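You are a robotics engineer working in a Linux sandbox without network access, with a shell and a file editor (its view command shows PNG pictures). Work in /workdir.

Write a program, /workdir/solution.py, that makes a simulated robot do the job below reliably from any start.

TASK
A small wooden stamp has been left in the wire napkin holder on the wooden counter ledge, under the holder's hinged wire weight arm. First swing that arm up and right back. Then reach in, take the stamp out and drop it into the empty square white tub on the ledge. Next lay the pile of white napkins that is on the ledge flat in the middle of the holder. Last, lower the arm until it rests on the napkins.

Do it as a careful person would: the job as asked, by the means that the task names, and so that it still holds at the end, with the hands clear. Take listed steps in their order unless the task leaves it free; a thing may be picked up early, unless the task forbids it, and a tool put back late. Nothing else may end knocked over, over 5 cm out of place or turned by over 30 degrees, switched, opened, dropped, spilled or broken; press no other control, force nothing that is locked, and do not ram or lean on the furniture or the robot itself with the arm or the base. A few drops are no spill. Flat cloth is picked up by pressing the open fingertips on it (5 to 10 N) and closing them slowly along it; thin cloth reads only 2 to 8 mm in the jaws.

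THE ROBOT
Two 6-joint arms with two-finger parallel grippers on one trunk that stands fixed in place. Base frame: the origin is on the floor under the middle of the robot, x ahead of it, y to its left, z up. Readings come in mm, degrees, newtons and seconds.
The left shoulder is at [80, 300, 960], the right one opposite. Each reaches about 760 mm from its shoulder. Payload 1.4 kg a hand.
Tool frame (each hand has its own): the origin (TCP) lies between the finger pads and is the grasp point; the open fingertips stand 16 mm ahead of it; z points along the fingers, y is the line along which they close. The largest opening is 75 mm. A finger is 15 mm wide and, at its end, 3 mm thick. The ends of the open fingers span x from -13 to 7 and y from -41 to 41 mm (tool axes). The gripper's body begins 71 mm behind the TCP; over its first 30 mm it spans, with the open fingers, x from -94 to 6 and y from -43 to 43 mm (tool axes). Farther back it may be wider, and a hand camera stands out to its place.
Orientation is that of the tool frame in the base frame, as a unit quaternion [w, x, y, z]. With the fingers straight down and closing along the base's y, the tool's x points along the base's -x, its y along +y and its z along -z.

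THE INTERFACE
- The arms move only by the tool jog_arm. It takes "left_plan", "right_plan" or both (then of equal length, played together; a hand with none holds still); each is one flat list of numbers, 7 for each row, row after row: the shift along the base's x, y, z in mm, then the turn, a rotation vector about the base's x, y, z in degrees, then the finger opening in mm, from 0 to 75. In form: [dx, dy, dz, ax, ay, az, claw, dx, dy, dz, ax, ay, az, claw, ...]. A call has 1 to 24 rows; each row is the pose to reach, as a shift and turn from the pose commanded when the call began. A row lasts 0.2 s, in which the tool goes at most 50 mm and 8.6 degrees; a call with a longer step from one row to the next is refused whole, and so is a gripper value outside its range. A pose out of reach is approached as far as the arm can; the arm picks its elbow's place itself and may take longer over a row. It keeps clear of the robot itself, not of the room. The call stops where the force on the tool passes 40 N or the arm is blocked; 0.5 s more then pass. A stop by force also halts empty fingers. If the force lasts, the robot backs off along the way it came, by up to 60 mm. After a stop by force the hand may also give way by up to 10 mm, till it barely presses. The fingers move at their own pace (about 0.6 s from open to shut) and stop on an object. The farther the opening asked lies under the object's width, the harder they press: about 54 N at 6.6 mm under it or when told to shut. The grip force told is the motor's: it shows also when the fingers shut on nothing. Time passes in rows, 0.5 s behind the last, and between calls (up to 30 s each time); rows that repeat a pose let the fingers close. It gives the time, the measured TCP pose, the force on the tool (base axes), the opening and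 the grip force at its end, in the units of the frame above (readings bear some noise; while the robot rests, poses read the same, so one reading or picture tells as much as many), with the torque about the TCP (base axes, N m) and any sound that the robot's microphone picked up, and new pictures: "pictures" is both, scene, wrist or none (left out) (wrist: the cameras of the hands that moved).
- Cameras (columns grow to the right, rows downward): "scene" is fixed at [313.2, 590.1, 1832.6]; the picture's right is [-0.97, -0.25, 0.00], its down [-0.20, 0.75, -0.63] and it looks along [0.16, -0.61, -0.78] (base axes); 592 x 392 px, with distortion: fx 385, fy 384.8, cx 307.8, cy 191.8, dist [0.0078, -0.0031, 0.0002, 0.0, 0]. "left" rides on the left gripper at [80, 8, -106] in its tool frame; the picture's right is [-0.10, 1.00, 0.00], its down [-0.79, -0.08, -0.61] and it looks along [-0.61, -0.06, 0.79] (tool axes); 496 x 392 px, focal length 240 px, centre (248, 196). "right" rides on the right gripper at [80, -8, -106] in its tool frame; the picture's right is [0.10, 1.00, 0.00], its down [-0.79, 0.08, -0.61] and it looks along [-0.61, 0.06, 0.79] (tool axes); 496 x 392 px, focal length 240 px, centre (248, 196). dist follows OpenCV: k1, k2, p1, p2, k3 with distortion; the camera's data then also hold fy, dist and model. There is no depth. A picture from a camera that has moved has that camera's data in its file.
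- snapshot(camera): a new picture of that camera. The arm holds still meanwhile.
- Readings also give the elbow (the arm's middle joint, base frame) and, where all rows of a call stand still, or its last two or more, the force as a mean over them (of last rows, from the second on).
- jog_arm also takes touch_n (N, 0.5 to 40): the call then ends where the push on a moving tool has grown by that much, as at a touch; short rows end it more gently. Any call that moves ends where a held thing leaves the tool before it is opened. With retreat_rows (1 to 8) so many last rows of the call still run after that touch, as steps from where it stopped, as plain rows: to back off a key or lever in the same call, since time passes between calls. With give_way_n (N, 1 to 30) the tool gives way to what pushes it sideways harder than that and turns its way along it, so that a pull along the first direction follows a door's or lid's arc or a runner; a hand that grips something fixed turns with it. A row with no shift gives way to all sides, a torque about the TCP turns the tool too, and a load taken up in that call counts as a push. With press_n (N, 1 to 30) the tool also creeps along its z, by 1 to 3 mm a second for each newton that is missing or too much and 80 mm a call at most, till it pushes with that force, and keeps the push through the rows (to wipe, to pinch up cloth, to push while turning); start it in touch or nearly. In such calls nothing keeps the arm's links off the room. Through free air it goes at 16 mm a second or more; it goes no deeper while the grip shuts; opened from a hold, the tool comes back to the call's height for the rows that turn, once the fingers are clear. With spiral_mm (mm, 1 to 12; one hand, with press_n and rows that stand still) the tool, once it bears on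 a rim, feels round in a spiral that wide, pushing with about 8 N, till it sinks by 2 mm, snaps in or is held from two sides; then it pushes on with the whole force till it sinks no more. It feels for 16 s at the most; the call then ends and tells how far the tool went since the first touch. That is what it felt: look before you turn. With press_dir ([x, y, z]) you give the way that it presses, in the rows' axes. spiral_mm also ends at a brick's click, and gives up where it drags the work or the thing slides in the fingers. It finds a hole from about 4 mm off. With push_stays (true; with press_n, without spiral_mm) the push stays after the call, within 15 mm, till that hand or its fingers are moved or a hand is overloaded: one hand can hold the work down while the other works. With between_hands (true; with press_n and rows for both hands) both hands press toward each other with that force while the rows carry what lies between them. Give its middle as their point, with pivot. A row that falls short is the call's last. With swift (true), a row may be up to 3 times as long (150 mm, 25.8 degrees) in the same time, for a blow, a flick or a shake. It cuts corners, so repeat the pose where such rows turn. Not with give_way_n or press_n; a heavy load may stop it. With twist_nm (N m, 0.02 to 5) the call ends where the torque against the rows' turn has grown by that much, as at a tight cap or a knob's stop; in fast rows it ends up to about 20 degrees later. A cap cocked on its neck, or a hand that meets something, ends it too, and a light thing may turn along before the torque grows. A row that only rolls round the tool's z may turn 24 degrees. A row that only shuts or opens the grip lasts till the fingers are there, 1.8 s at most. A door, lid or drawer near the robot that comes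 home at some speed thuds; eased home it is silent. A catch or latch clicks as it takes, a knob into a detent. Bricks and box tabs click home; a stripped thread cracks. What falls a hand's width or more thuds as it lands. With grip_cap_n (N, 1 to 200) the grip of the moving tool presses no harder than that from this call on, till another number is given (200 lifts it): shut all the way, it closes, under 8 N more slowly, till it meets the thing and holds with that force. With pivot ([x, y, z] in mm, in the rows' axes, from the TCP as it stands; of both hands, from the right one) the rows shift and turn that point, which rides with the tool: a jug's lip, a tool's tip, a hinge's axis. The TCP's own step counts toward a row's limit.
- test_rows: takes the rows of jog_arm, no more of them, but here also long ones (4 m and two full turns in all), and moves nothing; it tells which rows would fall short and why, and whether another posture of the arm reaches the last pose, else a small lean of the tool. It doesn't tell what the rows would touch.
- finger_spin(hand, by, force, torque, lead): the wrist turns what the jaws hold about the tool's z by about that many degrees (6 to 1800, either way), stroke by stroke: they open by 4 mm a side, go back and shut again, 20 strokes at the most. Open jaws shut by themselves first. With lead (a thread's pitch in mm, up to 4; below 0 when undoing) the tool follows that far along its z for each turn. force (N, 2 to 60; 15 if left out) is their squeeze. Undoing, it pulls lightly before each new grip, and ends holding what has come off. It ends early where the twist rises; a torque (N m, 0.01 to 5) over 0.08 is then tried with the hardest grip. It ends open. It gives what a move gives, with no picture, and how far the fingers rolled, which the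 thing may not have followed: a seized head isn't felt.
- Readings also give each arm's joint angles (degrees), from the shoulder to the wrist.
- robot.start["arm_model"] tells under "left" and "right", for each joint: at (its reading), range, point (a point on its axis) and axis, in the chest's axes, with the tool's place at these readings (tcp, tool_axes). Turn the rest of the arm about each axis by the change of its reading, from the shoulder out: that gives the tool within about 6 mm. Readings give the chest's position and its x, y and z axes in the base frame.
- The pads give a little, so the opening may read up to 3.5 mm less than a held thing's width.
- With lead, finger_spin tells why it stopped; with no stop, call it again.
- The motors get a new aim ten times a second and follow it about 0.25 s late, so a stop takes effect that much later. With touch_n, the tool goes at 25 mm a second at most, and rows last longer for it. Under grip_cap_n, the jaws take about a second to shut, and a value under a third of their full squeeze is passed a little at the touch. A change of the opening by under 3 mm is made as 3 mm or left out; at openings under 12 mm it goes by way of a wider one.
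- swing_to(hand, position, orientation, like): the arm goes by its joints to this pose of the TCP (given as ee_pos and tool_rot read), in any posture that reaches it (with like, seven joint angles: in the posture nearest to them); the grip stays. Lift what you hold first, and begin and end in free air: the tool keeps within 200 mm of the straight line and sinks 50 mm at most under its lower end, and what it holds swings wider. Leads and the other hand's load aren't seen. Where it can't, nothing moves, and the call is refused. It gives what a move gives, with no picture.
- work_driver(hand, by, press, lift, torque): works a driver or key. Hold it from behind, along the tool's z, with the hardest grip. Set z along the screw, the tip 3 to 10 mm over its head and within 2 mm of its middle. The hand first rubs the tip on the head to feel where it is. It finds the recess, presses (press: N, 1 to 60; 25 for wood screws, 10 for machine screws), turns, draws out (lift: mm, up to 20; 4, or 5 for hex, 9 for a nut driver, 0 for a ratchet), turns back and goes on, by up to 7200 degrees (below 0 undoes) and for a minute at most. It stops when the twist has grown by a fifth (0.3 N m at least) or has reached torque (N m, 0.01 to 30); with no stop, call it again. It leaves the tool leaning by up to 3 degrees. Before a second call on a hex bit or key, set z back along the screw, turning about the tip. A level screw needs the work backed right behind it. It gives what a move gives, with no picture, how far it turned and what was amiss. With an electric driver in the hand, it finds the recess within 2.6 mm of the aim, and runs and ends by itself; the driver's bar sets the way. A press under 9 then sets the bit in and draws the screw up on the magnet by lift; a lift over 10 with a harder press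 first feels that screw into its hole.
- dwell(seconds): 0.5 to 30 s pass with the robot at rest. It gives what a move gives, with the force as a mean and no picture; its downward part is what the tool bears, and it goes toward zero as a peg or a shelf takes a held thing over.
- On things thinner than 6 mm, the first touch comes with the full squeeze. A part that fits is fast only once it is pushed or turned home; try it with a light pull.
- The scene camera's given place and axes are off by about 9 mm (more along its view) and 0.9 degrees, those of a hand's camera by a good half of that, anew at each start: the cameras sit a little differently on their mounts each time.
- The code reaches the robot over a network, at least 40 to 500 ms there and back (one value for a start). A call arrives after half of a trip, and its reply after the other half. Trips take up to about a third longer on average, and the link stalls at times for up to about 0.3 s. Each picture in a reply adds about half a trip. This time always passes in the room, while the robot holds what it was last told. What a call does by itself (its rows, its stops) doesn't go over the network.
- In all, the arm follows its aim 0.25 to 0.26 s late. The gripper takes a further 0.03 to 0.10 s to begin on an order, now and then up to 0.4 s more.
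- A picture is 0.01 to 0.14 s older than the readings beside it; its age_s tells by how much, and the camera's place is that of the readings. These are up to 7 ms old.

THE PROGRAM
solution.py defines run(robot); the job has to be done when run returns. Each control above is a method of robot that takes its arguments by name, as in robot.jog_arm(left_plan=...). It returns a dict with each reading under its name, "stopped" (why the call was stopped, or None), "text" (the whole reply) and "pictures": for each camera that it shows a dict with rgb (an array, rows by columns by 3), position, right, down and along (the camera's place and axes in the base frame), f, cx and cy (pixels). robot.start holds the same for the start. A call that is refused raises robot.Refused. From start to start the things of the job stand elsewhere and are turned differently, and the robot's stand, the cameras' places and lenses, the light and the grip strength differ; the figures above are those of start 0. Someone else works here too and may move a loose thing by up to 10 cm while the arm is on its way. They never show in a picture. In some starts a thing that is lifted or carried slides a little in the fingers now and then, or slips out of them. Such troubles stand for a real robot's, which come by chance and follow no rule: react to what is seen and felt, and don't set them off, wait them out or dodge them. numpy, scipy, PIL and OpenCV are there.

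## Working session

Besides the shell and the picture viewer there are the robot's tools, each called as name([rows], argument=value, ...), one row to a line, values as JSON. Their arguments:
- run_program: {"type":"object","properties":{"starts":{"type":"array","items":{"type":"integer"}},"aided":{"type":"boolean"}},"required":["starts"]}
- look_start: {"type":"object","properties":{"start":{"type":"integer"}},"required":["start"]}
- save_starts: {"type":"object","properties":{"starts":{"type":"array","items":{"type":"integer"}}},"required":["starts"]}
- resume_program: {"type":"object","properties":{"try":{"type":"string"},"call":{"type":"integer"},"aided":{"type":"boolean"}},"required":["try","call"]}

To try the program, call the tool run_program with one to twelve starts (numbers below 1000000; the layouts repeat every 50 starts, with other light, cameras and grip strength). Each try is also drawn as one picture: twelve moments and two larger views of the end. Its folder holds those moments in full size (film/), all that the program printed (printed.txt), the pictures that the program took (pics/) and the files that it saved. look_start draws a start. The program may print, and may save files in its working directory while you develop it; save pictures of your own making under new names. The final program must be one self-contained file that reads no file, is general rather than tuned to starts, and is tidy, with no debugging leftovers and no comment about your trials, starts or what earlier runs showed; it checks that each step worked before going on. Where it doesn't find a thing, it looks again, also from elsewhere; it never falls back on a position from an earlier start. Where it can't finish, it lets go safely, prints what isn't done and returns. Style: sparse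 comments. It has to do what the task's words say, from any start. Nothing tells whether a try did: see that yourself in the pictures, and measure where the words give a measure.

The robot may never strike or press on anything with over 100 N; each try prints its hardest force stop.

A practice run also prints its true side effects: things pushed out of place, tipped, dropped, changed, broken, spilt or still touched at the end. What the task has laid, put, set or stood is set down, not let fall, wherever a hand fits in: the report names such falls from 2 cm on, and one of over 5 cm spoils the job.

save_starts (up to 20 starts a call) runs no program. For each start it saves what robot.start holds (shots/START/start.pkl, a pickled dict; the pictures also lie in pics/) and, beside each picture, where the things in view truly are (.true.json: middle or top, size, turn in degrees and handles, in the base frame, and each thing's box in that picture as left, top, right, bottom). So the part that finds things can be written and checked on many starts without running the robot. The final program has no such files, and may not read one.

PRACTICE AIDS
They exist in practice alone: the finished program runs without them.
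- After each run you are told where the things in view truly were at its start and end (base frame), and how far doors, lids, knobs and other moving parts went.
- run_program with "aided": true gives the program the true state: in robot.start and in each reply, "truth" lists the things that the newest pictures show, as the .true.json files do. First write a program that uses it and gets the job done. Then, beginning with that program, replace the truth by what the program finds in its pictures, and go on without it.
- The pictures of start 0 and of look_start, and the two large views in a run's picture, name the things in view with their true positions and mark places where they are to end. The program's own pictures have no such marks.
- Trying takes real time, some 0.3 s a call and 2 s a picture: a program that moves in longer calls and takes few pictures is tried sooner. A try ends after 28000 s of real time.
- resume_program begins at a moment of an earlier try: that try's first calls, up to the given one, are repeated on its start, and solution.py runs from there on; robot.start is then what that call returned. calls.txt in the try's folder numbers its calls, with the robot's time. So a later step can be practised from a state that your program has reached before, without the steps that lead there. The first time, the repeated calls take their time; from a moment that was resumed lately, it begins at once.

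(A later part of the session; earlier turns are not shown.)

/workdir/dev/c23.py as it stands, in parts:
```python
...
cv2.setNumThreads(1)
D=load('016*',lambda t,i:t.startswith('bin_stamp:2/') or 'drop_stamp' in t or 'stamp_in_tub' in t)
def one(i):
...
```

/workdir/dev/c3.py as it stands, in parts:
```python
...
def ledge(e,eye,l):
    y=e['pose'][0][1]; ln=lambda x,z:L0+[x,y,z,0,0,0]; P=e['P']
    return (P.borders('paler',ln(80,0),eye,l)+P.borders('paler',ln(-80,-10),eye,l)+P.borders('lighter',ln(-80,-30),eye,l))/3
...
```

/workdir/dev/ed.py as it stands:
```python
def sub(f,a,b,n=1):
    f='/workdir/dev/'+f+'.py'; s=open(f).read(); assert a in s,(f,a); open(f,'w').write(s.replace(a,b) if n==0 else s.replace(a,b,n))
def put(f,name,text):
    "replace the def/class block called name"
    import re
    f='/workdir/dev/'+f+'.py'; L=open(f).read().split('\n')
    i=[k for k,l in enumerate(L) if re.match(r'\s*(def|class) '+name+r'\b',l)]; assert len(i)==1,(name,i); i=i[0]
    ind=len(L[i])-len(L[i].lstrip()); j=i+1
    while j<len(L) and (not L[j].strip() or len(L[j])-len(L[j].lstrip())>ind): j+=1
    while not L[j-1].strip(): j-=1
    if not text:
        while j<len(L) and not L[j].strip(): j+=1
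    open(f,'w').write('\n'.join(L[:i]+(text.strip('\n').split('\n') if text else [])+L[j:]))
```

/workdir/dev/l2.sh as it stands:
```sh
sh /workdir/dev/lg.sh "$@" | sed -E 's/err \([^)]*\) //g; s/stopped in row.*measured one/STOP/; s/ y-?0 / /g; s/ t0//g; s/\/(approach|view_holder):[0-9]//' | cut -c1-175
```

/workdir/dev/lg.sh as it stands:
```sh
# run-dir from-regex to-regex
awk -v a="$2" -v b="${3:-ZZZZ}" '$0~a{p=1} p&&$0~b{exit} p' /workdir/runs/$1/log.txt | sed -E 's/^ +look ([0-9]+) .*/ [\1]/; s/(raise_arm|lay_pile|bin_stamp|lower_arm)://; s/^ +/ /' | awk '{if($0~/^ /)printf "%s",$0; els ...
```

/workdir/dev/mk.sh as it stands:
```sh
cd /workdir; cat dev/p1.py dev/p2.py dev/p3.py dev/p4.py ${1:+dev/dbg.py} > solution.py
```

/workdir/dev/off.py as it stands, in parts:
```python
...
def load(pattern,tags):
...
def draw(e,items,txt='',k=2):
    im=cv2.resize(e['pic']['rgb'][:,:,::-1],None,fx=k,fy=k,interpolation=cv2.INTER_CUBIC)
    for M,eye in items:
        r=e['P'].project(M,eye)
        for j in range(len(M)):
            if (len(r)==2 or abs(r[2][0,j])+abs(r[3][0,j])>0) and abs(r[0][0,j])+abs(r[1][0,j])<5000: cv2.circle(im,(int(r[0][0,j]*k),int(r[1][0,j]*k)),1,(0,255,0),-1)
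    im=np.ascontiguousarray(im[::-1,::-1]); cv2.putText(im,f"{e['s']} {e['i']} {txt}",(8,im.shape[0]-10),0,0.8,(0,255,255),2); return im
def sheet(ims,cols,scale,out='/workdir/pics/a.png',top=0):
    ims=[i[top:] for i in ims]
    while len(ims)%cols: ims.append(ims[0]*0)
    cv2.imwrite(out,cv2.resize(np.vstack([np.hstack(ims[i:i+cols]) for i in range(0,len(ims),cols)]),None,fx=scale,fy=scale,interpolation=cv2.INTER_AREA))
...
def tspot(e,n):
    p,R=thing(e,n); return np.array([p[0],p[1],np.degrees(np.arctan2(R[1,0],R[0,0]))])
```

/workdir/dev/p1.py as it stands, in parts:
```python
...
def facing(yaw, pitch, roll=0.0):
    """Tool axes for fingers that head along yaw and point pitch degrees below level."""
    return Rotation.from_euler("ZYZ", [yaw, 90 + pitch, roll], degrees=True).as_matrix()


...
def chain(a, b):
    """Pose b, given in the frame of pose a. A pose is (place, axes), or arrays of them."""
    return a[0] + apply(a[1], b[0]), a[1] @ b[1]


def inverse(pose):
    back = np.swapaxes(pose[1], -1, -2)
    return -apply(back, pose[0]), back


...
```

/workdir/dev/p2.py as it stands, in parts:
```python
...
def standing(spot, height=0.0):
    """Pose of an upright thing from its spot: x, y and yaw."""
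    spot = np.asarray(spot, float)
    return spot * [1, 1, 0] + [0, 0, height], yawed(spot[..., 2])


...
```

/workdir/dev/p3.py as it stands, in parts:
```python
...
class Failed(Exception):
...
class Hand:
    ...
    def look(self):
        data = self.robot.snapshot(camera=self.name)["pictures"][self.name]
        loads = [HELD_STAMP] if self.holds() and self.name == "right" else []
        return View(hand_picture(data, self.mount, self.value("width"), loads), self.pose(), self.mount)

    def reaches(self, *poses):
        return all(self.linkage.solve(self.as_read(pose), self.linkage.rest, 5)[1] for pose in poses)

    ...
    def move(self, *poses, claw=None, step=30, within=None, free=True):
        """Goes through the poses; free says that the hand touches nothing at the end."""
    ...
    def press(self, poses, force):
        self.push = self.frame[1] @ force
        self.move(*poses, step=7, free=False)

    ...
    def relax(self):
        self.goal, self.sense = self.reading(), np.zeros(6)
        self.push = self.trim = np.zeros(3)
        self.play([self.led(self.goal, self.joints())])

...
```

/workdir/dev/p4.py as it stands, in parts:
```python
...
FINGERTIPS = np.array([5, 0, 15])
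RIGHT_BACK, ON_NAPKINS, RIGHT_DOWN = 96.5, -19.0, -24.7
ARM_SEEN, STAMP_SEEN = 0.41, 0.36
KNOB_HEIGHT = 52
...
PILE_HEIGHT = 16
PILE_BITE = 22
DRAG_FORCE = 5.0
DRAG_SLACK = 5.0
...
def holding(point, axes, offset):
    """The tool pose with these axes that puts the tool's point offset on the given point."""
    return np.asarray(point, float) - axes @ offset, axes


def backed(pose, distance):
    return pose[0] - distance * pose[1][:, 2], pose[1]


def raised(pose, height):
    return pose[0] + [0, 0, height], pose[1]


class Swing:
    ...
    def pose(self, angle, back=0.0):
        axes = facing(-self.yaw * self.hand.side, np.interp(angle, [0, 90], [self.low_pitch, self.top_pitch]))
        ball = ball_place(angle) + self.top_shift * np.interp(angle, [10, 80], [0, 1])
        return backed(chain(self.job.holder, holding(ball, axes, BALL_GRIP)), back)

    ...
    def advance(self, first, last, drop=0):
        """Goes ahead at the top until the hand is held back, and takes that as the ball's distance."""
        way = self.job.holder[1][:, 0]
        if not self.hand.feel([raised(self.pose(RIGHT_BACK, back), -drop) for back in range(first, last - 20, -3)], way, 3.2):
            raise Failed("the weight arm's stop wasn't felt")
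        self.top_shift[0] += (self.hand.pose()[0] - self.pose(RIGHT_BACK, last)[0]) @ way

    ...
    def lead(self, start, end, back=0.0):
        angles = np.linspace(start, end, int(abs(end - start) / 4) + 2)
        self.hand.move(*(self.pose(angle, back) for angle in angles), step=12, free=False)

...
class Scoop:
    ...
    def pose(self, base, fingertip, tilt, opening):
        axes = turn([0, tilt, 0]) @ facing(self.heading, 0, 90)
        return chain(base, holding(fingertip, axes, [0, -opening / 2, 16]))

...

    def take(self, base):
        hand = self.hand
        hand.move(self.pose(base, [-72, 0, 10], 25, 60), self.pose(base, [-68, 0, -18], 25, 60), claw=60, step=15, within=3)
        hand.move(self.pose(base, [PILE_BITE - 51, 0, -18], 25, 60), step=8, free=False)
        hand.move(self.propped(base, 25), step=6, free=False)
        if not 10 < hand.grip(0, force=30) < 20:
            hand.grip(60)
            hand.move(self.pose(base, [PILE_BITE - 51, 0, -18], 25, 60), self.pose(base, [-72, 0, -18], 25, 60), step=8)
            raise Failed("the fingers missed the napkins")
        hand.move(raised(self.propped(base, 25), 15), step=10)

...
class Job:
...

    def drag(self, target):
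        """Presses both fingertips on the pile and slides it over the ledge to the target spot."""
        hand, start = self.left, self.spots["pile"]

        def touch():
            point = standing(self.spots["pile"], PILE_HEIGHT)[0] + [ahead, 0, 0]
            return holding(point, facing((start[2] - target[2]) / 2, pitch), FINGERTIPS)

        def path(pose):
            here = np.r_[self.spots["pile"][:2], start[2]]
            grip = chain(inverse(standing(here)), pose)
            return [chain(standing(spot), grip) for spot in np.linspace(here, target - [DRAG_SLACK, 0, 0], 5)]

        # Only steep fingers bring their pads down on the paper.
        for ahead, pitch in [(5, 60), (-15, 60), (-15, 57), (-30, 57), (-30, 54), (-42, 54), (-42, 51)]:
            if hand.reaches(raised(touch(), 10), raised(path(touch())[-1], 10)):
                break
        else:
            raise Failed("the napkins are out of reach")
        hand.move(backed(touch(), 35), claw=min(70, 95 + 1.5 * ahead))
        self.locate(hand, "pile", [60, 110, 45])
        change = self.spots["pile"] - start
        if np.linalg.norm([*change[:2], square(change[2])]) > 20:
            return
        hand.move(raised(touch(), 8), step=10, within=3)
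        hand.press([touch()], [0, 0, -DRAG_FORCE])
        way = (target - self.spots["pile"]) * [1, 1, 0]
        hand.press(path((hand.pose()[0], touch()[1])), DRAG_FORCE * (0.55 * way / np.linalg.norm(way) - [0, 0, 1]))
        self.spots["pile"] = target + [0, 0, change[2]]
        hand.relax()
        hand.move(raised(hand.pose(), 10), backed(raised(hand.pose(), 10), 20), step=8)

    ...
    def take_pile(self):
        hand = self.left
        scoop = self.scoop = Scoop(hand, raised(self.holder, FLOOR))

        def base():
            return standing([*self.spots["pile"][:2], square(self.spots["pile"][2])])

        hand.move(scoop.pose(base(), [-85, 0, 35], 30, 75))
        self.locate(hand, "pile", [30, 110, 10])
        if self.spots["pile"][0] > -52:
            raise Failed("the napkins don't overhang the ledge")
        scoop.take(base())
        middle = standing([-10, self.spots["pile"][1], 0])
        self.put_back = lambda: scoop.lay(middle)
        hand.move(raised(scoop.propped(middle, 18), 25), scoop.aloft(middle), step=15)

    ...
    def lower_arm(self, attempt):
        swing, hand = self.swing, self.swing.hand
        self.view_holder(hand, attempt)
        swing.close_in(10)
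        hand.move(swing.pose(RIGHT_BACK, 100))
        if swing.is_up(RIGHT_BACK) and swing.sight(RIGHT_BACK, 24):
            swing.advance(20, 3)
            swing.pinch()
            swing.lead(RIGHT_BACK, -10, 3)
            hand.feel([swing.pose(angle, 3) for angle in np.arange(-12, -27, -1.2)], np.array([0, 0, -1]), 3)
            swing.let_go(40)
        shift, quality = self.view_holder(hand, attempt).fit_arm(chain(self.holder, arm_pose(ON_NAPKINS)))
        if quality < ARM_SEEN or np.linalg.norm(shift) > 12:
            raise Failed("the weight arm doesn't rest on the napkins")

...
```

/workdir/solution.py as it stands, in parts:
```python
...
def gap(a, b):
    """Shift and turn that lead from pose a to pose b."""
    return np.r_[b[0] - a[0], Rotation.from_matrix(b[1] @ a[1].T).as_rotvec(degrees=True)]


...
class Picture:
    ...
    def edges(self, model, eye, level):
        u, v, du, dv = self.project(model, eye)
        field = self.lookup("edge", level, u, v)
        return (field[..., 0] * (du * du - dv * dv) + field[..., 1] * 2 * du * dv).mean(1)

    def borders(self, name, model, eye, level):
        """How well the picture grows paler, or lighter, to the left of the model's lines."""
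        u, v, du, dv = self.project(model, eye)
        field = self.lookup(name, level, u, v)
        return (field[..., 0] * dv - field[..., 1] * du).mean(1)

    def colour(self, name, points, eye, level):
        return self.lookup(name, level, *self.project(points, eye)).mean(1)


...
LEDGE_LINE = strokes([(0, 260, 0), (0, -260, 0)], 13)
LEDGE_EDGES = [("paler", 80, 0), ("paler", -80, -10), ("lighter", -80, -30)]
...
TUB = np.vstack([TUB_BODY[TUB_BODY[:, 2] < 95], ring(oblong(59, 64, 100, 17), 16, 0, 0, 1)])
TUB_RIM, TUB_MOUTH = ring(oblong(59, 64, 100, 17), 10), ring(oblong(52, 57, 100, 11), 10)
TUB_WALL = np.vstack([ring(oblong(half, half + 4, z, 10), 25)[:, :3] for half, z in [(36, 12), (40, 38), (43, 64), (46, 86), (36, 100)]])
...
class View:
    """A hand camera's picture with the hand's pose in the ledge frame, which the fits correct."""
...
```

run_program(starts=[13,18,22,24,25,26,28,33], aided=true)

```text
start 13: the program ran to its end; ended at 298 s after 140 calls; force stops 0; side effects: none; picture: runs/020_start13/film.png
truly, at the start (base frame, mm): napkin weight arm middle [603.0, 62.0, 1034.0], turned to 32.1 degrees (shut 0.0, open 130.0); loyalty stamp middle [595.0, 51.0, 998.0], turned 3.0 degrees; plastic tub middle [594.0, -137.0, 1000.0], turned 168.0 degrees; napkin pile middle [607.0, 259.0, 958.0], turned 92.0 degrees; wire napkin holder middle [597.0, 62.0, 995.0], turned 3.0 degrees; vinegar bottle middle [722.0, 234.0, 983.0], turned -52.0 degrees; oil bottle middle [753.0, 322.0, 947.0], turned 3.0 degrees; tip tin middle [717.0, 472.0, 917.0], turned -47.0 degrees; salmon tin middle [803.0, 206.0, 913.0], turned -22.0 degrees; salmon tin middle [804.0, 206.0, 874.0], turned -64.0 degrees; salmon tin middle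 [803.0, 206.0, 952.0], turned -20.0 degrees; salmon tin middle [804.0, 206.0, 991.0], turned -29.0 degrees; salmon tin middle [803.0, 206.0, 1030.0], turned -54.0 degrees
truly, at the end (base frame, mm): napkin weight arm middle [604.0, 63.0, 1002.0], turned to 5.8 degrees (shut 0.0, open 130.0); loyalty stamp middle [597.0, -134.0, 988.0], turned -2.0 degrees; plastic tub middle [594.0, -137.0, 1000.0], turned 168.0 degrees; napkin pile middle [588.0, 55.0, 972.0], turned 91.0 degrees; wire napkin holder middle [594.0, 63.0, 995.0], turned 3.0 degrees; vinegar bottle middle [722.0, 234.0, 983.0], turned -52.0 degrees
truly, parts that move: napkin weight arm turns from 0 (shut) to 130 (open) degrees: 32.1 at the start, 5.7 to 124.5 on the way, 5.8 at the end

start 18: the program ran to its end; ended at 276 s after 136 calls; force stops 0; side effects: none; picture: runs/020_start18/film.png
truly, at the start (base frame, mm): napkin weight arm middle [598.0, 72.0, 1043.0], turned to 32.1 degrees (shut 0.0, open 130.0); loyalty stamp middle [590.0, 61.0, 1007.0], turned 2.0 degrees; plastic tub middle [625.0, -140.0, 1009.0], turned 173.0 degrees; napkin pile middle [570.0, 335.0, 967.0], turned 62.0 degrees; wire napkin holder middle [592.0, 71.0, 1004.0], turned 2.0 degrees; vinegar bottle middle [720.0, 242.0, 992.0], turned -53.0 degrees; oil bottle middle [752.0, 330.0, 956.0], turned 2.0 degrees; tip tin middle [717.0, 480.0, 926.0], turned -48.0 degrees; salmon tin middle [801.0, 213.0, 883.0], turned -64.0 degrees; salmon tin middle [800.0, 213.0, 922.0], turned -23.0 degrees; salmon tin middle [800.0, 213.0, 961.0], turned -20.0 degrees; salmon tin middle [800.0, 213.0, 1000.0], turned -30.0 degrees; salmon tin middle [800.0, 213.0, 1039.0], turned -55.0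 degrees; sauce bottle middle [834.0, 309.0, 981.0], turned -48.0 degrees
truly, at the end (base frame, mm): napkin weight arm middle [606.0, 70.0, 1011.0], turned to 5.8 degrees (shut 0.0, open 130.0); loyalty stamp middle [621.0, -135.0, 997.0], turned -12.0 degrees; plastic tub middle [626.0, -139.0, 1009.0], turned 173.0 degrees; napkin pile middle [595.0, 64.0, 981.0], turned 90.0 degrees; wire napkin holder middle [596.0, 69.0, 1004.0], turned 2.0 degrees; vinegar bottle middle [720.0, 242.0, 992.0], turned -53.0 degrees
truly, parts that move: napkin weight arm turns from 0 (shut) to 130 (open) degrees: 32.1 at the start, 5.8 to 120.6 on the way, 5.8 at the end

start 22: the program ran to its end; ended at 272 s after 124 calls; force stops 0; side effects: none; picture: runs/020_start22/film.png
truly, at the start (base frame, mm): napkin weight arm middle [565.0, -76.0, 1036.0], turned to 32.1 degrees (shut 0.0, open 130.0); loyalty stamp middle [556.0, -86.0, 1000.0], turned -4.0 degrees; plastic tub middle [542.0, -315.0, 1002.0], turned 179.0 degrees; napkin pile middle [535.0, 104.0, 960.0], turned -79.0 degrees; wire napkin holder middle [559.0, -76.0, 997.0], turned -4.0 degrees; tip tin middle [724.0, 319.0, 920.0], turned -54.0 degrees; oil bottle middle [744.0, 166.0, 950.0], turned -4.0 degrees; vinegar bottle middle [703.0, 81.0, 985.0], turned -59.0 degrees
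truly, at the end (base frame, mm): napkin weight arm middle [573.0, -76.0, 1004.0], turned to 5.8 degrees (shut 0.0, open 130.0); loyalty stamp middle [540.0, -323.0, 990.0], turned -25.0 degrees; plastic tub middle [539.0, -316.0, 1002.0], turned 179.0 degrees; napkin pile middle [560.0, -75.0, 974.0], turned -95.0 degrees; wire napkin holder middle [563.0, -76.0, 997.0], turned -4.0 degrees
truly, parts that move: napkin weight arm turns from 0 (shut) to 130 (open) degrees: 32.1 at the start, 5.8 to 120 on the way, 5.8 at the end

start 24: the program ran to its end; ended at 208 s after 104 calls; force stops 0; side effects: napkin pile on the floor; picture: runs/020_start24/film.png
truly, at the start (base frame, mm): napkin weight arm middle [590.0, 118.0, 1048.0], turned to 32.1 degrees (shut 0.0, open 130.0); loyalty stamp middle [580.0, 109.0, 1013.0], turned -7.0 degrees; plastic tub middle [569.0, -234.0, 1015.0], turned 77.0 degrees; napkin pile middle [614.0, 327.0, 973.0], turned -1.0 degrees; wire napkin holder middle [584.0, 119.0, 1010.0], turned -7.0 degrees; vinegar bottle middle [735.0, 269.0, 998.0], turned -62.0 degrees; oil bottle middle [780.0, 351.0, 962.0], turned -7.0 degrees; fifty-cent coin middle [467.0, -673.0, 966.0], turned -43.0 degrees; salmon tin middle [812.0, 228.0, 889.0], turned -73.0 degrees; salmon tin middle [810.0, 228.0, 928.0], turned -31.0 degrees; salmon tin middle [810.0, 228.0, 967.0], turned -29.0 degrees; tip tin middle [769.0, 505.0, 932.0], turned -57.0 degrees; salmon tin middle [811.0, 228.0, 1006.0], turned -38.0 degrees; salmon tin middle [810.0, 228.0, 1045.0], turned -64.0 degrees
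truly, at the end (base frame, mm): napkin weight arm middle [668.0, 112.0, 1109.0], turned to 120.9 degrees (shut 0.0, open 130.0); loyalty stamp middle [543.0, -251.0, 1006.0], turned -36.0 degrees; plastic tub middle [559.0, -232.0, 1015.0], turned 76.0 degrees; wire napkin holder middle [586.0, 121.0, 1010.0], turned -6.0 degrees; one-dollar coin middle [512.0, -633.0, 966.0], turned 83.0 degrees; fifty-cent coin middle [467.0, -673.0, 966.0], turned -43.0 degrees; vinegar bottle middle [735.0, 269.0, 998.0], turned -62.0 degrees
truly, parts that move: napkin weight arm turns from 0 (shut) to 130 (open) degrees: 32.1 at the start, 32.1 to 120.9 on the way, 120.9 at the end
the tub is not in sight
the pile is not in sight
the pile is not in sight
the pile is not in sight
the pile is not in sight

start 25: the program ran to its end; ended at 291 s after 136 calls; force stops 0; side effects: none; picture: runs/020_start25/film.png
truly, at the start (base frame, mm): napkin weight arm middle [566.0, 42.0, 1036.0], turned to 32.1 degrees (shut 0.0, open 130.0); loyalty stamp middle [558.0, 32.0, 1000.0], turned 4.0 degrees; plastic tub middle [568.0, -283.0, 1002.0], turned 67.0 degrees; napkin pile middle [537.0, 404.0, 960.0], turned -107.0 degrees; wire napkin holder middle [560.0, 42.0, 998.0], turned 4.0 degrees; vinegar bottle middle [681.0, 217.0, 985.0], turned -51.0 degrees; tip tin middle [669.0, 455.0, 920.0], turned -46.0 degrees; oil bottle middle [710.0, 307.0, 950.0], turned 4.0 degrees
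truly, at the end (base frame, mm): napkin weight arm middle [574.0, 41.0, 1005.0], turned to 5.8 degrees (shut 0.0, open 130.0); loyalty stamp middle [563.0, -289.0, 990.0], turned 10.0 degrees; plastic tub middle [568.0, -283.0, 1002.0], turned 67.0 degrees; napkin pile middle [562.0, 41.0, 974.0], turned -86.0 degrees; wire napkin holder middle [565.0, 40.0, 998.0], turned 4.0 degrees; vinegar bottle middle [681.0, 217.0, 985.0], turned -51.0 degrees; oil bottle middle [710.0, 307.0, 950.0], turned 4.0 degrees; tip tin middle [669.0, 455.0, 920.0], turned -46.0 degrees; salmon tin middle [763.0, 191.0, 1111.0], turned -3.0 degrees
truly, parts that move: napkin weight arm turns from 0 (shut) to 130 (open) degrees: 32.1 at the start, 5.8 to 120.9 on the way, 5.8 at the end

start 26: the program ran to its end; ended at 302 s after 135 calls; force stops 0; side effects: none; picture: runs/020_start26/film.png
truly, at the start (base frame, mm): napkin weight arm middle [552.0, 64.0, 1042.0], turned to 32.1 degrees (shut 0.0, open 130.0); loyalty stamp middle [544.0, 53.0, 1006.0], turned 5.0 degrees; plastic tub middle [584.0, -158.0, 1008.0], turned 162.0 degrees; napkin pile middle [491.0, 328.0, 966.0], turned 31.0 degrees; wire napkin holder middle [546.0, 64.0, 1004.0], turned 5.0 degrees; vinegar bottle middle [665.0, 240.0, 991.0], turned -50.0 degrees; tip tin middle [651.0, 478.0, 926.0], turned -45.0 degrees; oil bottle middle [693.0, 330.0, 956.0], turned 5.0 degrees; salmon tin middle [748.0, 215.0, 883.0], turned -62.0 degrees; salmon tin middle [746.0, 215.0, 922.0], turned -20.0 degrees
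truly, at the end (base frame, mm): napkin weight arm middle [561.0, 63.0, 1010.0], turned to 5.8 degrees (shut 0.0, open 130.0); plastic tub middle [571.0, -154.0, 1008.0], turned 162.0 degrees; napkin pile middle [551.0, 65.0, 980.0], turned 4.0 degrees; wire napkin holder middle [552.0, 63.0, 1004.0], turned 4.0 degrees; vinegar bottle middle [665.0, 240.0, 991.0], turned -50.0 degrees; oil bottle middle [693.0, 330.0, 956.0], turned 5.0 degrees; tip tin middle [651.0, 478.0, 926.0], turned -45.0 degrees; salmon tin middle [747.0, 215.0, 1117.0], turned -3.0 degrees; salmon tin middle [748.0, 215.0, 1078.0], turned -85.0 degrees; salmon tin middle [747.0, 215.0, 1039.0], turned -52.0 degrees; salmon tin middle [747.0, 215.0, 1000.0], turned -27.0 degrees
truly, parts that move: napkin weight arm turns from 0 (shut) to 130 (open) degrees: 32.1 at the start, 5.8 to 120.8 on the way, 5.8 at the end

start 28: the program ran to its end; ended at 323 s after 165 calls; force stops 0; side effects: none; picture: runs/020_start28/film.png
truly, at the start (base frame, mm): napkin weight arm middle [616.0, -36.0, 1041.0], turned to 32.1 degrees (shut 0.0, open 130.0); loyalty stamp middle [606.0, -45.0, 1006.0], turned -5.0 degrees; plastic tub middle [593.0, -303.0, 1008.0], turned 145.0 degrees; napkin pile middle [600.0, 218.0, 966.0], turned 52.0 degrees; wire napkin holder middle [609.0, -36.0, 1003.0], turned -5.0 degrees; tip tin middle [781.0, 356.0, 925.0], turned -55.0 degrees; vinegar bottle middle [756.0, 119.0, 991.0], turned -60.0 degrees; oil bottle middle [798.0, 203.0, 955.0], turned -5.0 degrees
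truly, at the end (base frame, mm): napkin weight arm middle [622.0, -35.0, 1010.0], turned to 5.8 degrees (shut 0.0, open 130.0); plastic tub middle [588.0, -306.0, 1008.0], turned 146.0 degrees; napkin pile middle [610.0, -39.0, 980.0], turned 83.0 degrees; wire napkin holder middle [613.0, -34.0, 1003.0], turned -4.0 degrees
truly, parts that move: napkin weight arm turns from 0 (shut) to 130 (open) degrees: 32.1 at the start, 5.8 to 120.5 on the way, 5.8 at the end
the right hand was stopped (stopped in row 5 (right hand): the held thing left the tool; the commanded pose is now the measured one)
the fingers missed the weight arm's ball

start 33: the program ran to its end; ended at 286 s after 142 calls; force stops 0; side effects: none; picture: runs/020_start33/film.png
truly, at the start (base frame, mm): napkin weight arm middle [610.0, 91.0, 1038.0], turned to 32.1 degrees (shut 0.0, open 130.0); loyalty stamp middle [602.0, 81.0, 1003.0], turned 4.0 degrees; plastic tub middle [614.0, -147.0, 1005.0], turned 57.0 degrees; napkin pile middle [577.0, 415.0, 963.0], turned 36.0 degrees; wire napkin holder middle [604.0, 91.0, 1000.0], turned 4.0 degrees; vinegar bottle middle [726.0, 266.0, 988.0], turned -51.0 degrees; oil bottle middle [755.0, 355.0, 952.0], turned 4.0 degrees; tip tin middle [715.0, 504.0, 922.0], turned -46.0 degrees; salmon tin middle [807.0, 240.0, 918.0], turned -21.0 degrees; salmon tin middle [808.0, 240.0, 879.0], turned -62.0 degrees; salmon tin middle [807.0, 240.0, 957.0], turned -18.0 degrees; salmon tin middle [807.0, 240.0, 996.0], turned -28.0 degrees; salmon tin middle [807.0, 240.0, 1035.0], turned -53.0 degrees; sauce bottle middle [837.0, 337.0, 977.0], turned -46.0 degrees
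truly, at the end (base frame, mm): napkin weight arm middle [614.0, 90.0, 1007.0], turned to 5.8 degrees (shut 0.0, open 130.0); loyalty stamp middle [607.0, -163.0, 993.0], turned 18.0 degrees; plastic tub middle [609.0, -156.0, 1005.0], turned 58.0 degrees; napkin pile middle [605.0, 88.0, 977.0], turned 2.0 degrees; wire napkin holder middle [604.0, 89.0, 1000.0], turned 4.0 degrees; vinegar bottle middle [726.0, 266.0, 988.0], turned -51.0 degrees
truly, parts that move: napkin weight arm turns from 0 (shut) to 130 (open) degrees: 32.1 at the start, 5.8 to 121.1 on the way, 5.8 at the end
the left hand was stopped (stopped in row 8 (left hand): the held thing left the tool; the commanded pose is now the measured one)
```

```bash
cd /workdir && python dev/sm.py 020 1 1 | grep -v '^fit holder\|^fit pile'
```

```text
13 a99.7 H(-5 1 y1) | S-T(3 3 -12) T(0 0) | P-H(-7 -8 z22 y-1) | a-18.9 H(-3 1 y1) P-H(-6 -8) sh08
18 a95.9 H(3 -1) | S-T(-5 4 -12) T(1 1) | P-H(-2 -6 z22 y-2) | a-18.9 H(4 -2) P-H(-1 -5) sh07
22 a95.3 H(3 0) | S-T(2 -7 -12) T(-3 -1) | P-H(-3 2 z22 y-1) | a-18.9 H(4 0) P-H(-3 1) sh07
24 a96.2 H(2 2 y1) | !!tub is not in sight!! | S-T(-14 -21 -9 t38) T(-10 1) | !!pile is not in sight!! | !!pile is not in sight!! | !!pile is not in sight!! | !!pile is not in sight!! | P-H(-376 316 z-947 y-32 t180) sh02
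25 a96.2 H(2 -1) | S-T(-5 -5 -12) T(0 0) | P-H(-4 1 z22) | a-18.9 H(5 -2) P-H(-3 1) sh07
26 a96.0 H(2 -1) | S-T(-8 2 -12) T(-13 5) | P-H(-1 2 z22) | a-18.9 H(6 -2) P-H(-1 2) sh04
28 a95.7 H(3 2 y1) | S-T(-28 -2 -10 t44) T(-5 -4) | P-H(-2 -4 z22 y-2) | !!right hand the held thing left the tool; t!! | !!fingers missed the weight arm's ball!! | a-18.9 H(4 2 y1) P-H(-2 -5) sh07
33 a96.4 H(2 -1) | S-T(-2 -7 -12) T(-6 -9) | P-H(-0 -2 z22 y-2) | !!left hand the held thing left the tool; th!! | a-18.9 H(-0 -2) P-H(1 -1) sh06
find stamp raise_arm:2 8 [52, 70, 71] 79 85
fit_arm raise_arm:14 8 [55, 60, 63] 65 70
fit_arm raise_arm:20 8 [60, 61, 62] 65 70
fit tub bin_stamp:2 9 [80, 97, 99] 103 118
find stamp bin_stamp:5/take_stamp:10 8 [53, 80, 80] 81 98
find stamp bin_stamp:5/take_stamp:12 8 [56, 79, 86] 89 103
fit tub bin_stamp:6/drop_stamp:6 10 [53, 56, 61] 74 85
fit tub bin_stamp:7/stamp_in_tub:6 8 [52, 72, 77] 85 91
find pile lay_pile:10/centre_pile:3/pile_in_holder:1 7 [87, 89, 91] 91 96
fit_arm lower_arm:5 21 [21, 39, 39] 58 76
fit_arm lower_arm:11 7 [66, 67, 69] 69 80
find pile check_pile:1/pile_in_holder:1 7 [76, 78, 84] 86 90
find pile lay_pile:3/pile_in_holder:1 3 [22, 24, 31] 24 31
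```

```bash
cd /workdir && sh dev/l2.sh 020_start24 'slide_to_edge' 'FAILED' | sed -E 's/5\/slide_to_edge//' | tail -n 16; for s in 28 33; do sh dev/l2.sh 020_start$s 'lower_arm:5' 'FAILED' | tail -n 7; done
```

```text
L :8 (-43 342 90) p54 lag (1.1 -0.5 -0.1) w74.8 [16] fit pile (2.5 339 7.1) q 1.05 => (2.5 339 7.1) TRUE pile (29 255 8.0) y7
L :16/drag:19 (-35 337 60) p57 lag (-0.6 0.0 0.4) w69.7 [17] fit pile (27 382 7.1) q 0.96 => (27 382 7.1)
L :8 (-14.8 384 85) p50 lag (-3.6 -1.5 5.2) w74.8 [18] fit pile (26 386 8.8) q 1.02 => (26 386 8.8)
L :16/drag:19 (-30 384 59) p54 lag (0.0 0.0 0.1) w49.7 [19] fit pile (26 385 8.6) q 0.86 => (26 385 8.6)
L :16/drag:24 (-8.0 384 41) p54 lag (-0.8 0.9 -1.8) w49.7 TRUE pile (29 255 7.0) y7
L :16/drag:25 (-14.2 383 31) p55 lag (5.3 1.4 0.5) w49.7 TRUE pile (-374 318 -947) y-122 t180
L :16/drag:27 (-131 388 0.9) p62 lag (27 2.8 30) w49.7 heard: thud
L :16/drag:29 (-132 387 -0.4) p63 lag (1.0 1.0 1.3) w49.7
L :16/drag:30 (-140 389 27) p63 lag (-1.5 -0.8 -0.0) w49.7
L :8 (-103 386 90) p58 lag (-0.7 0.0 -0.5) w74.8 [20] fit pile (-46 451 185) q 0.55

R 6 (75 -20.0 202) p4 lag (-1.8 -2.3 -1.6) w55.4
R 6 (76 -21 202) p3 lag (-0.1 -0.8 -1.6) w55.4
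R 6 (77 -21 201) p3 lag (2.4 -0.7 -1.8) w55.4
R 6 (77 -21 201) p3 lag (4.7 -0.6 -1.7) w55.4
R 7 (76 -21 202) p3 lag (0.6 0.0 -0.8) w55.4 TRUE arm 95.5 holder (3.8 2.3 45) y1
R 7 (77 -21 203) p3 lag (0.5 0.2 -1.8) w11.2 TRUE arm 2.4 holder (3.9 1.3 45) y1 pile (1.3 -2.9 22) y88 TRUE arm -18.9 holder (3.8 2.3 45) y1

L 6 (73 79 196) p9 lag (-1.9 1.9 -0.8) w54.8
L 6 (75 81 195) p9 lag (-1.1 0.6 -0.6) w55.1
L 6 (75 81 195) p9 lag (1.6 0.5 -0.9) w54.8
L 6 (75 81 195) p9 lag (4.2 0.7 -1.3) w54.8
L 7 (74 81 198) p9 lag (1.3 0.1 -3.0) w54.8 TRUE arm 96.2
L 7 (74 81 198) p8 lag (1.2 -0.2 -3.6) w11.5 TRUE arm 3.0 holder (2.9 -1.2 45) TRUE arm -18.9 holder (-0.1 -2.0 45) pile (0.8 -3.1 22) y-2
```

```bash
cd /workdir && grep -A2 'look.*lower_arm:5' runs/020_start28/log.txt | grep fit_arm | tr -d '\n' | sed 's/ *fit_arm//g'; echo; grep -B1 -A1 'fit tub' runs/020_start24/log.txt | grep 'fit\|FAIL' | cut -c1-100; python - <<'EOF'
import sys; sys.path.insert(0,'dev')
from ed import *
put('p4','drag','''
    def drag(self, target):
        """Presses both fingertips on the pile and slides it over the ledge toward the target spot."""
        hand, start = self.left, self.spots["pile"]

        def path(pose):
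            grip = chain(inverse(standing(start)), pose)
            return [chain(standing(spot), grip) for spot in np.linspace(start, end, 5)]

        # Only steep fingers bring their pads down on the paper, and they have to stay over the ledge.
        for ahead, pitch in [(5, 60), (5, 57), (5, 54), (-15, 57), (-30, 57), (-30, 54), (-42, 54), (-42, 51)]:
            end = np.r_[max(target[0] - DRAG_SLACK, -59 - ahead), target[1:]]
            touch = holding(standing(start, PILE_HEIGHT)[0] + [ahead, 0, 0], facing((start[2] - end[2]) / 2, pitch), FINGERTIPS)
            if hand.reaches(raised(touch, 10), raised(path(touch)[-1], 10)):
                break
        else:
            raise Failed("the napkins are out of reach")
        hand.move(backed(touch, 35), raised(touch, 8), claw=min(70, 95 + 1.5 * ahead), step=12, within=3)
        hand.press([touch], [0, 0, -DRAG_FORCE])
        if self.pile_stays():
            way = (end - start) * [1, 1, 0]
            hand.press(path((hand.pose()[0], touch[1])), DRAG_FORCE * (0.55 * way / np.linalg.norm(way) - [0, 0, 1]))
            self.spots["pile"] = end
        hand.relax()
        hand.move(raised(hand.pose(), 10), backed(raised(hand.pose(), 10), 20), step=8)

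    def pile_stays(self):
        fit, = self.left.look().fit(match_pile, self.spots["pile"], [60, 110, 20])
        return fit.quality > 0.45 and np.linalg.norm((fit.spot - self.spots["pile"])[:2]) < 18
''')
sub('p4','''    def take(self, base):
        hand = self.hand
''','''    def take(self, base, still_there):
        hand = self.hand
        before, under = (self.pose(base, [x, 0, -18], 25, 60) for x in (-68, PILE_BITE - 51))
''')
sub('p4','''self.pose(base, [-68, 0, -18], 25, 60), claw=60, step=15, within=3)
        hand.move(self.pose(base, [PILE_BITE - 51, 0, -18], 25, 60), step=8, free=False)
''','''before, claw=60, step=15, within=3)
        if not still_there():
            raise Failed("the napkins have been moved")
        hand.move(under, step=8, free=False)
''')
sub('p4','hand.move(self.pose(base, [PILE_BITE - 51, 0, -18], 25, 60), self.pose(base, [-72, 0, -18], 25, 60), step=8)','hand.move(under, before, step=8)')
sub('p4','scoop.take(base())','scoop.take(base(), self.pile_stays)')
sub('p4','swing.advance(20, 3)','swing.advance(20, -1)')
sub('p4','swing.lead(RIGHT_BACK, -10, 3)','swing.lead(RIGHT_BACK, -10, -1)')
sub('p4','swing.pose(angle, 3) for','swing.pose(angle, -1) for')
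sub('p4','= 0.41, 0.36','= 0.44, 0.36')
EOF
export OMP_NUM_THREADS=1; python dev/dry.py | grep -v "set() {'stamp_in_tub:6/approach:4': \[[0-9., ]*\]}"; sh dev/mk.sh d
```

```text
 (-0.1 -2.5 1.0) q 0.66 (0.3 0.1 3.8) q 0.60 (-0.1 0.0 19.9) q 0.43 (0.0 -8.7 -9.3) q 0.44 (0.0 -8.1 0.8) q 0.46 (0.0 0.9 11.2) q 0.39
   fit tub (45 -227 -7.4) err (4.4 -15.7 2.7 -2.9 3.1) q 0.80
   fit tub (22 -218 -6.3) err (4.0 14.5 -1.4 -1.5 -2.1) q 0.53
FAILED the tub is not in sight
   fit tub (32 -203 87) err (5.5 4.7 -2.2 -1.7 0.5) q 0.97
   fit tub (27 -219 84) err (9.7 -1.0 -0.2 0.5 -3.6) q 0.61
   fit tub (29 -217 84) err (2.1 1.7 0.9 0.5 0.7) q 0.56
   fit tub (23 -220 84) err (3.7 -0.3 2.5 0.2 2.9) q 0.52
```

```bash
cd /workdir && grep -c 'pile_stays' dev/p4.py solution.py && grep -n 'ARM_SEEN, \|advance(20' dev/p4.py && export OMP_NUM_THREADS=1 && cd dev && cat > c24.py <<'EOF'
from off import *
D=load('020_start24',lambda t,i:t.startswith('bin_stamp:2/') or 'stamp_in_tub' in t)
ims=[]
for e,g,sp in[(D[0],None,[70,200,45]),(D[0],np.array([27,-215,84.]),[5,5,4]),(D[-1],None,[40,100,20])]:
    v=View(e['P'],e['belief'],e['mt']); P=e['P']
    fs=v.fit(match_tub,e['spots']['tub'] if g is None else g,sp,2); f=max(fs,key=lambda f:f.score); eye=chain(inverse(standing(f.spot[None])),chain(f.pose,e['mt']))
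    print(tspot(e,'plastic tub'),[(x.spot.round(),round(x.quality,2),round(x.score,2)) for x in fs],gap(v.pose,f.pose),[round(float(x[0]),2) for x in(P.edges(TUB,eye,3),2*P.borders('paler',TUB,eye,3),.4*P.edges(TUB_RIM,eye,3),-.6*P.borders('lighter',TUB_MOUTH,eye,3),.5*P.colour('blank',TUB_WALL,eye,3))])
    ims.append(draw(e,[(TUB,eye)]+[(LEDGE_LINE+[x,v.pose[0][1],z,0,0,0],chain(f.pose,e['mt'])) for n,x,z in LEDGE_EDGES]))
sheet(ims,3,0.5,top=250)
EOF
python c24.py
```

```text
dev/p4.py:3
solution.py:3
7:ARM_SEEN, STAMP_SEEN = 0.44, 0.36
420:            swing.advance(20, -1)
[  27.5 -352.2   83.9] [(array([  45., -227.,   -7.]), 0.8, 0.96), (array([  40., -220.,   85.]), 0.77, 0.95)] [  4.4  -0.  -15.7   2.7  -2.9   3.1] [0.12, 0.05, 0.14, 0.17, 0.32]
[  27.5 -352.2   83.9] [(array([  29., -220.,   84.]), 0.59, 0.79), (array([  45., -226.,  173.]), 0.79, 0.96)] [  4.5  -0.  -15.5   2.7  -2.8   3.1] [0.12, 0.05, 0.14, 0.17, 0.32]
[  17.3 -351.5   82.9] [(array([  23., -220.,   84.]), 0.52, 0.59), (array([  25., -226.,  174.]), 0.37, 0.45)] [ 3.7  0.  -0.3  2.5  0.2  2.9] [0.08, 0.1, 0.21, 0.06, 0.05]
```

View /workdir/pics/a.png

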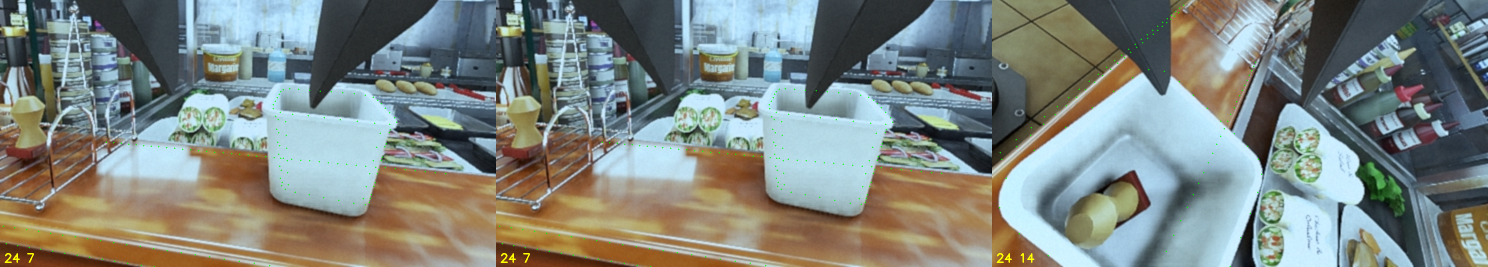

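```bash
cd /workdir && for d in runs/020_* runs/019_start{16,17,19,20,23}; do echo "$(basename $d) $(grep -m1 FRAME $d/log.txt) $(grep -m1 '   yaw' $d/log.txt) | $(grep -m2 'fit holder' $d/log.txt | sed 's/ *fit holder//' | tr '\n' ' ')"; done | cut -c1-210; grep -A8 'FRAME' runs/020_start24/log.txt | grep '^[LR]' | cut -c1-100; grep 'fit holder' runs/020_start24/log.txt | sed -n 3,7p
```

```text
020_start13 FRAME (597 62 950) 2.40    yaw 2.87 |  (1.0 55 0.2) err (-34 11.5 0.6 -3.9 -5.0) q 0.75  (1.8 47 -0.6) err (-52 8.0 -1.7 -1.8 -3.9) q 0.59 
020_start18 FRAME (592 71 959) 1.72    yaw 1.99 |  (1.0 62 0.3) err (-32 -5.3 4.2 0.1 -4.1) q 0.97  (2.6 61 -2.0) err (-45 -2.2 -3.0 1.3 -4.5) q 0.69 
020_start22 FRAME (559 -76 952) -3.96    yaw -4.67 |  (1.0 -69 0.2) err (-21 -4.8 0.2 0.2 5.4) q 0.68  (0.7 -62 -0.9) err (8.2 -3.4 -3.6 0.9 5.9) q 0.97 
020_start24 FRAME (584 119 965) -6.89    yaw -3.57 |  (1.2 140 0.8) err (-33 -11.5 0.8 -0.6 3.6) q 0.85  (-4.6 121 -3.4) err (-10.6 14.2 -5.6 1.5 3.8) q 0.60 
020_start25 FRAME (560 42 952) 3.93    yaw 4.16 |  (0.7 23 0.2) err (9.2 -5.2 4.9 0.5 -6.1) q 0.77  (0.2 34 -0.0) err (-16.9 -5.6 -3.1 1.2 -2.5) q 0.78 
020_start26 FRAME (546 64 958) 4.48    yaw 5.27 |  (2.0 50 0.8) err (19.8 -6.8 4.3 0.9 -4.6) q 0.85  (2.6 51 -0.0) err (-13.3 5.7 -1.4 -3.1 -5.6) q 0.65 
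020_start28 FRAME (609 -36 958) -4.98    yaw -4.40 |  (1.9 -20 0.2) err (-68 -5.0 4.3 -0.6 1.1) q 0.75  (0.3 -23 -0.9) err (-40 -2.5 -3.6 -3.3 3.7) q 0.62 
020_start33 FRAME (604 91 955) 3.67    yaw 3.83 |  (1.4 78 0.2) err (-45 7.0 -0.4 -0.8 -0.3) q 0.85  (2.7 77 -0.8) err (-69 12.1 1.1 0.4 -5.5) q 0.60 
019_start16 FRAME (605 4.0 949) 0.75    yaw 1.41 |  (0.6 -4.5 0.2) err (-46 4.4 2.0 0.1 -3.2) q 0.75  (0.1 1.6 -0.9) err (-55 5.3 0.4 1.7 -2.3) q 0.84 
019_start17 FRAME (553 -45 952) -4.55    yaw -3.88 |  (0.8 -33 0.7) err (-15.8 -2.6 0.7 -0.6 5.7) q 0.71  (0.6 -36 -0.8) err (8.6 16.0 0.8 -3.1 5.2) q 0.98 
019_start19 FRAME (602 -36 960) 0.03    yaw 1.23 |  (2.0 -40 0.7) err (-44 -17.2 3.4 3.0 4.4) q 0.76  (3.7 -33 0.5) err (-52 0.3 -0.4 0.6 -1.5) q 0.73 
019_start20 FRAME (581 3.0 946) 1.59    yaw 1.50 |  (1.0 -0.8 0.3) err (-23 13.7 1.2 -1.8 0.3) q 0.86  (0.8 -0.0 -0.2) err (-32 12.0 1.0 -0.2 -2.8) q 0.82 
019_start23 FRAME (561 -6.0 947) -1.25    yaw -1.24 |  (0.9 -6.0 0.7) err (-9.9 -3.9 -1.2 3.4 1.7) q 0.85  (0.8 0.5 0.3) err (-2.1 7.1 0.6 -0.4 -0.6) q 0.93 
L survey:7 (390 179 1136) p48 lag (-0.5 1.1 -0.5) w75.0
R survey:7 (390 -180 1135) p48 lag (0.3 -0.1 0.4) w75.0
   fit holder (0.1 137 0.5) err (-2.3 2.4 0.5 0.4 0.3) q 0.94
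   fit holder (0.7 133 0.7) err (5.5 -3.6 1.3 0.8 0.2) q 1.12
   fit holder (1.4 136 1.1) err (0.5 -0.3 0.1 0.0 0.5) q 1.18
   fit holder (1.7 142 0.8) err (0.8 -15.2 -1.5 0.1 -0.2) q 0.95
   fit holder (3.5 138 2.0) err (3.6 -4.6 1.2 1.3 3.5) q 0.97
```

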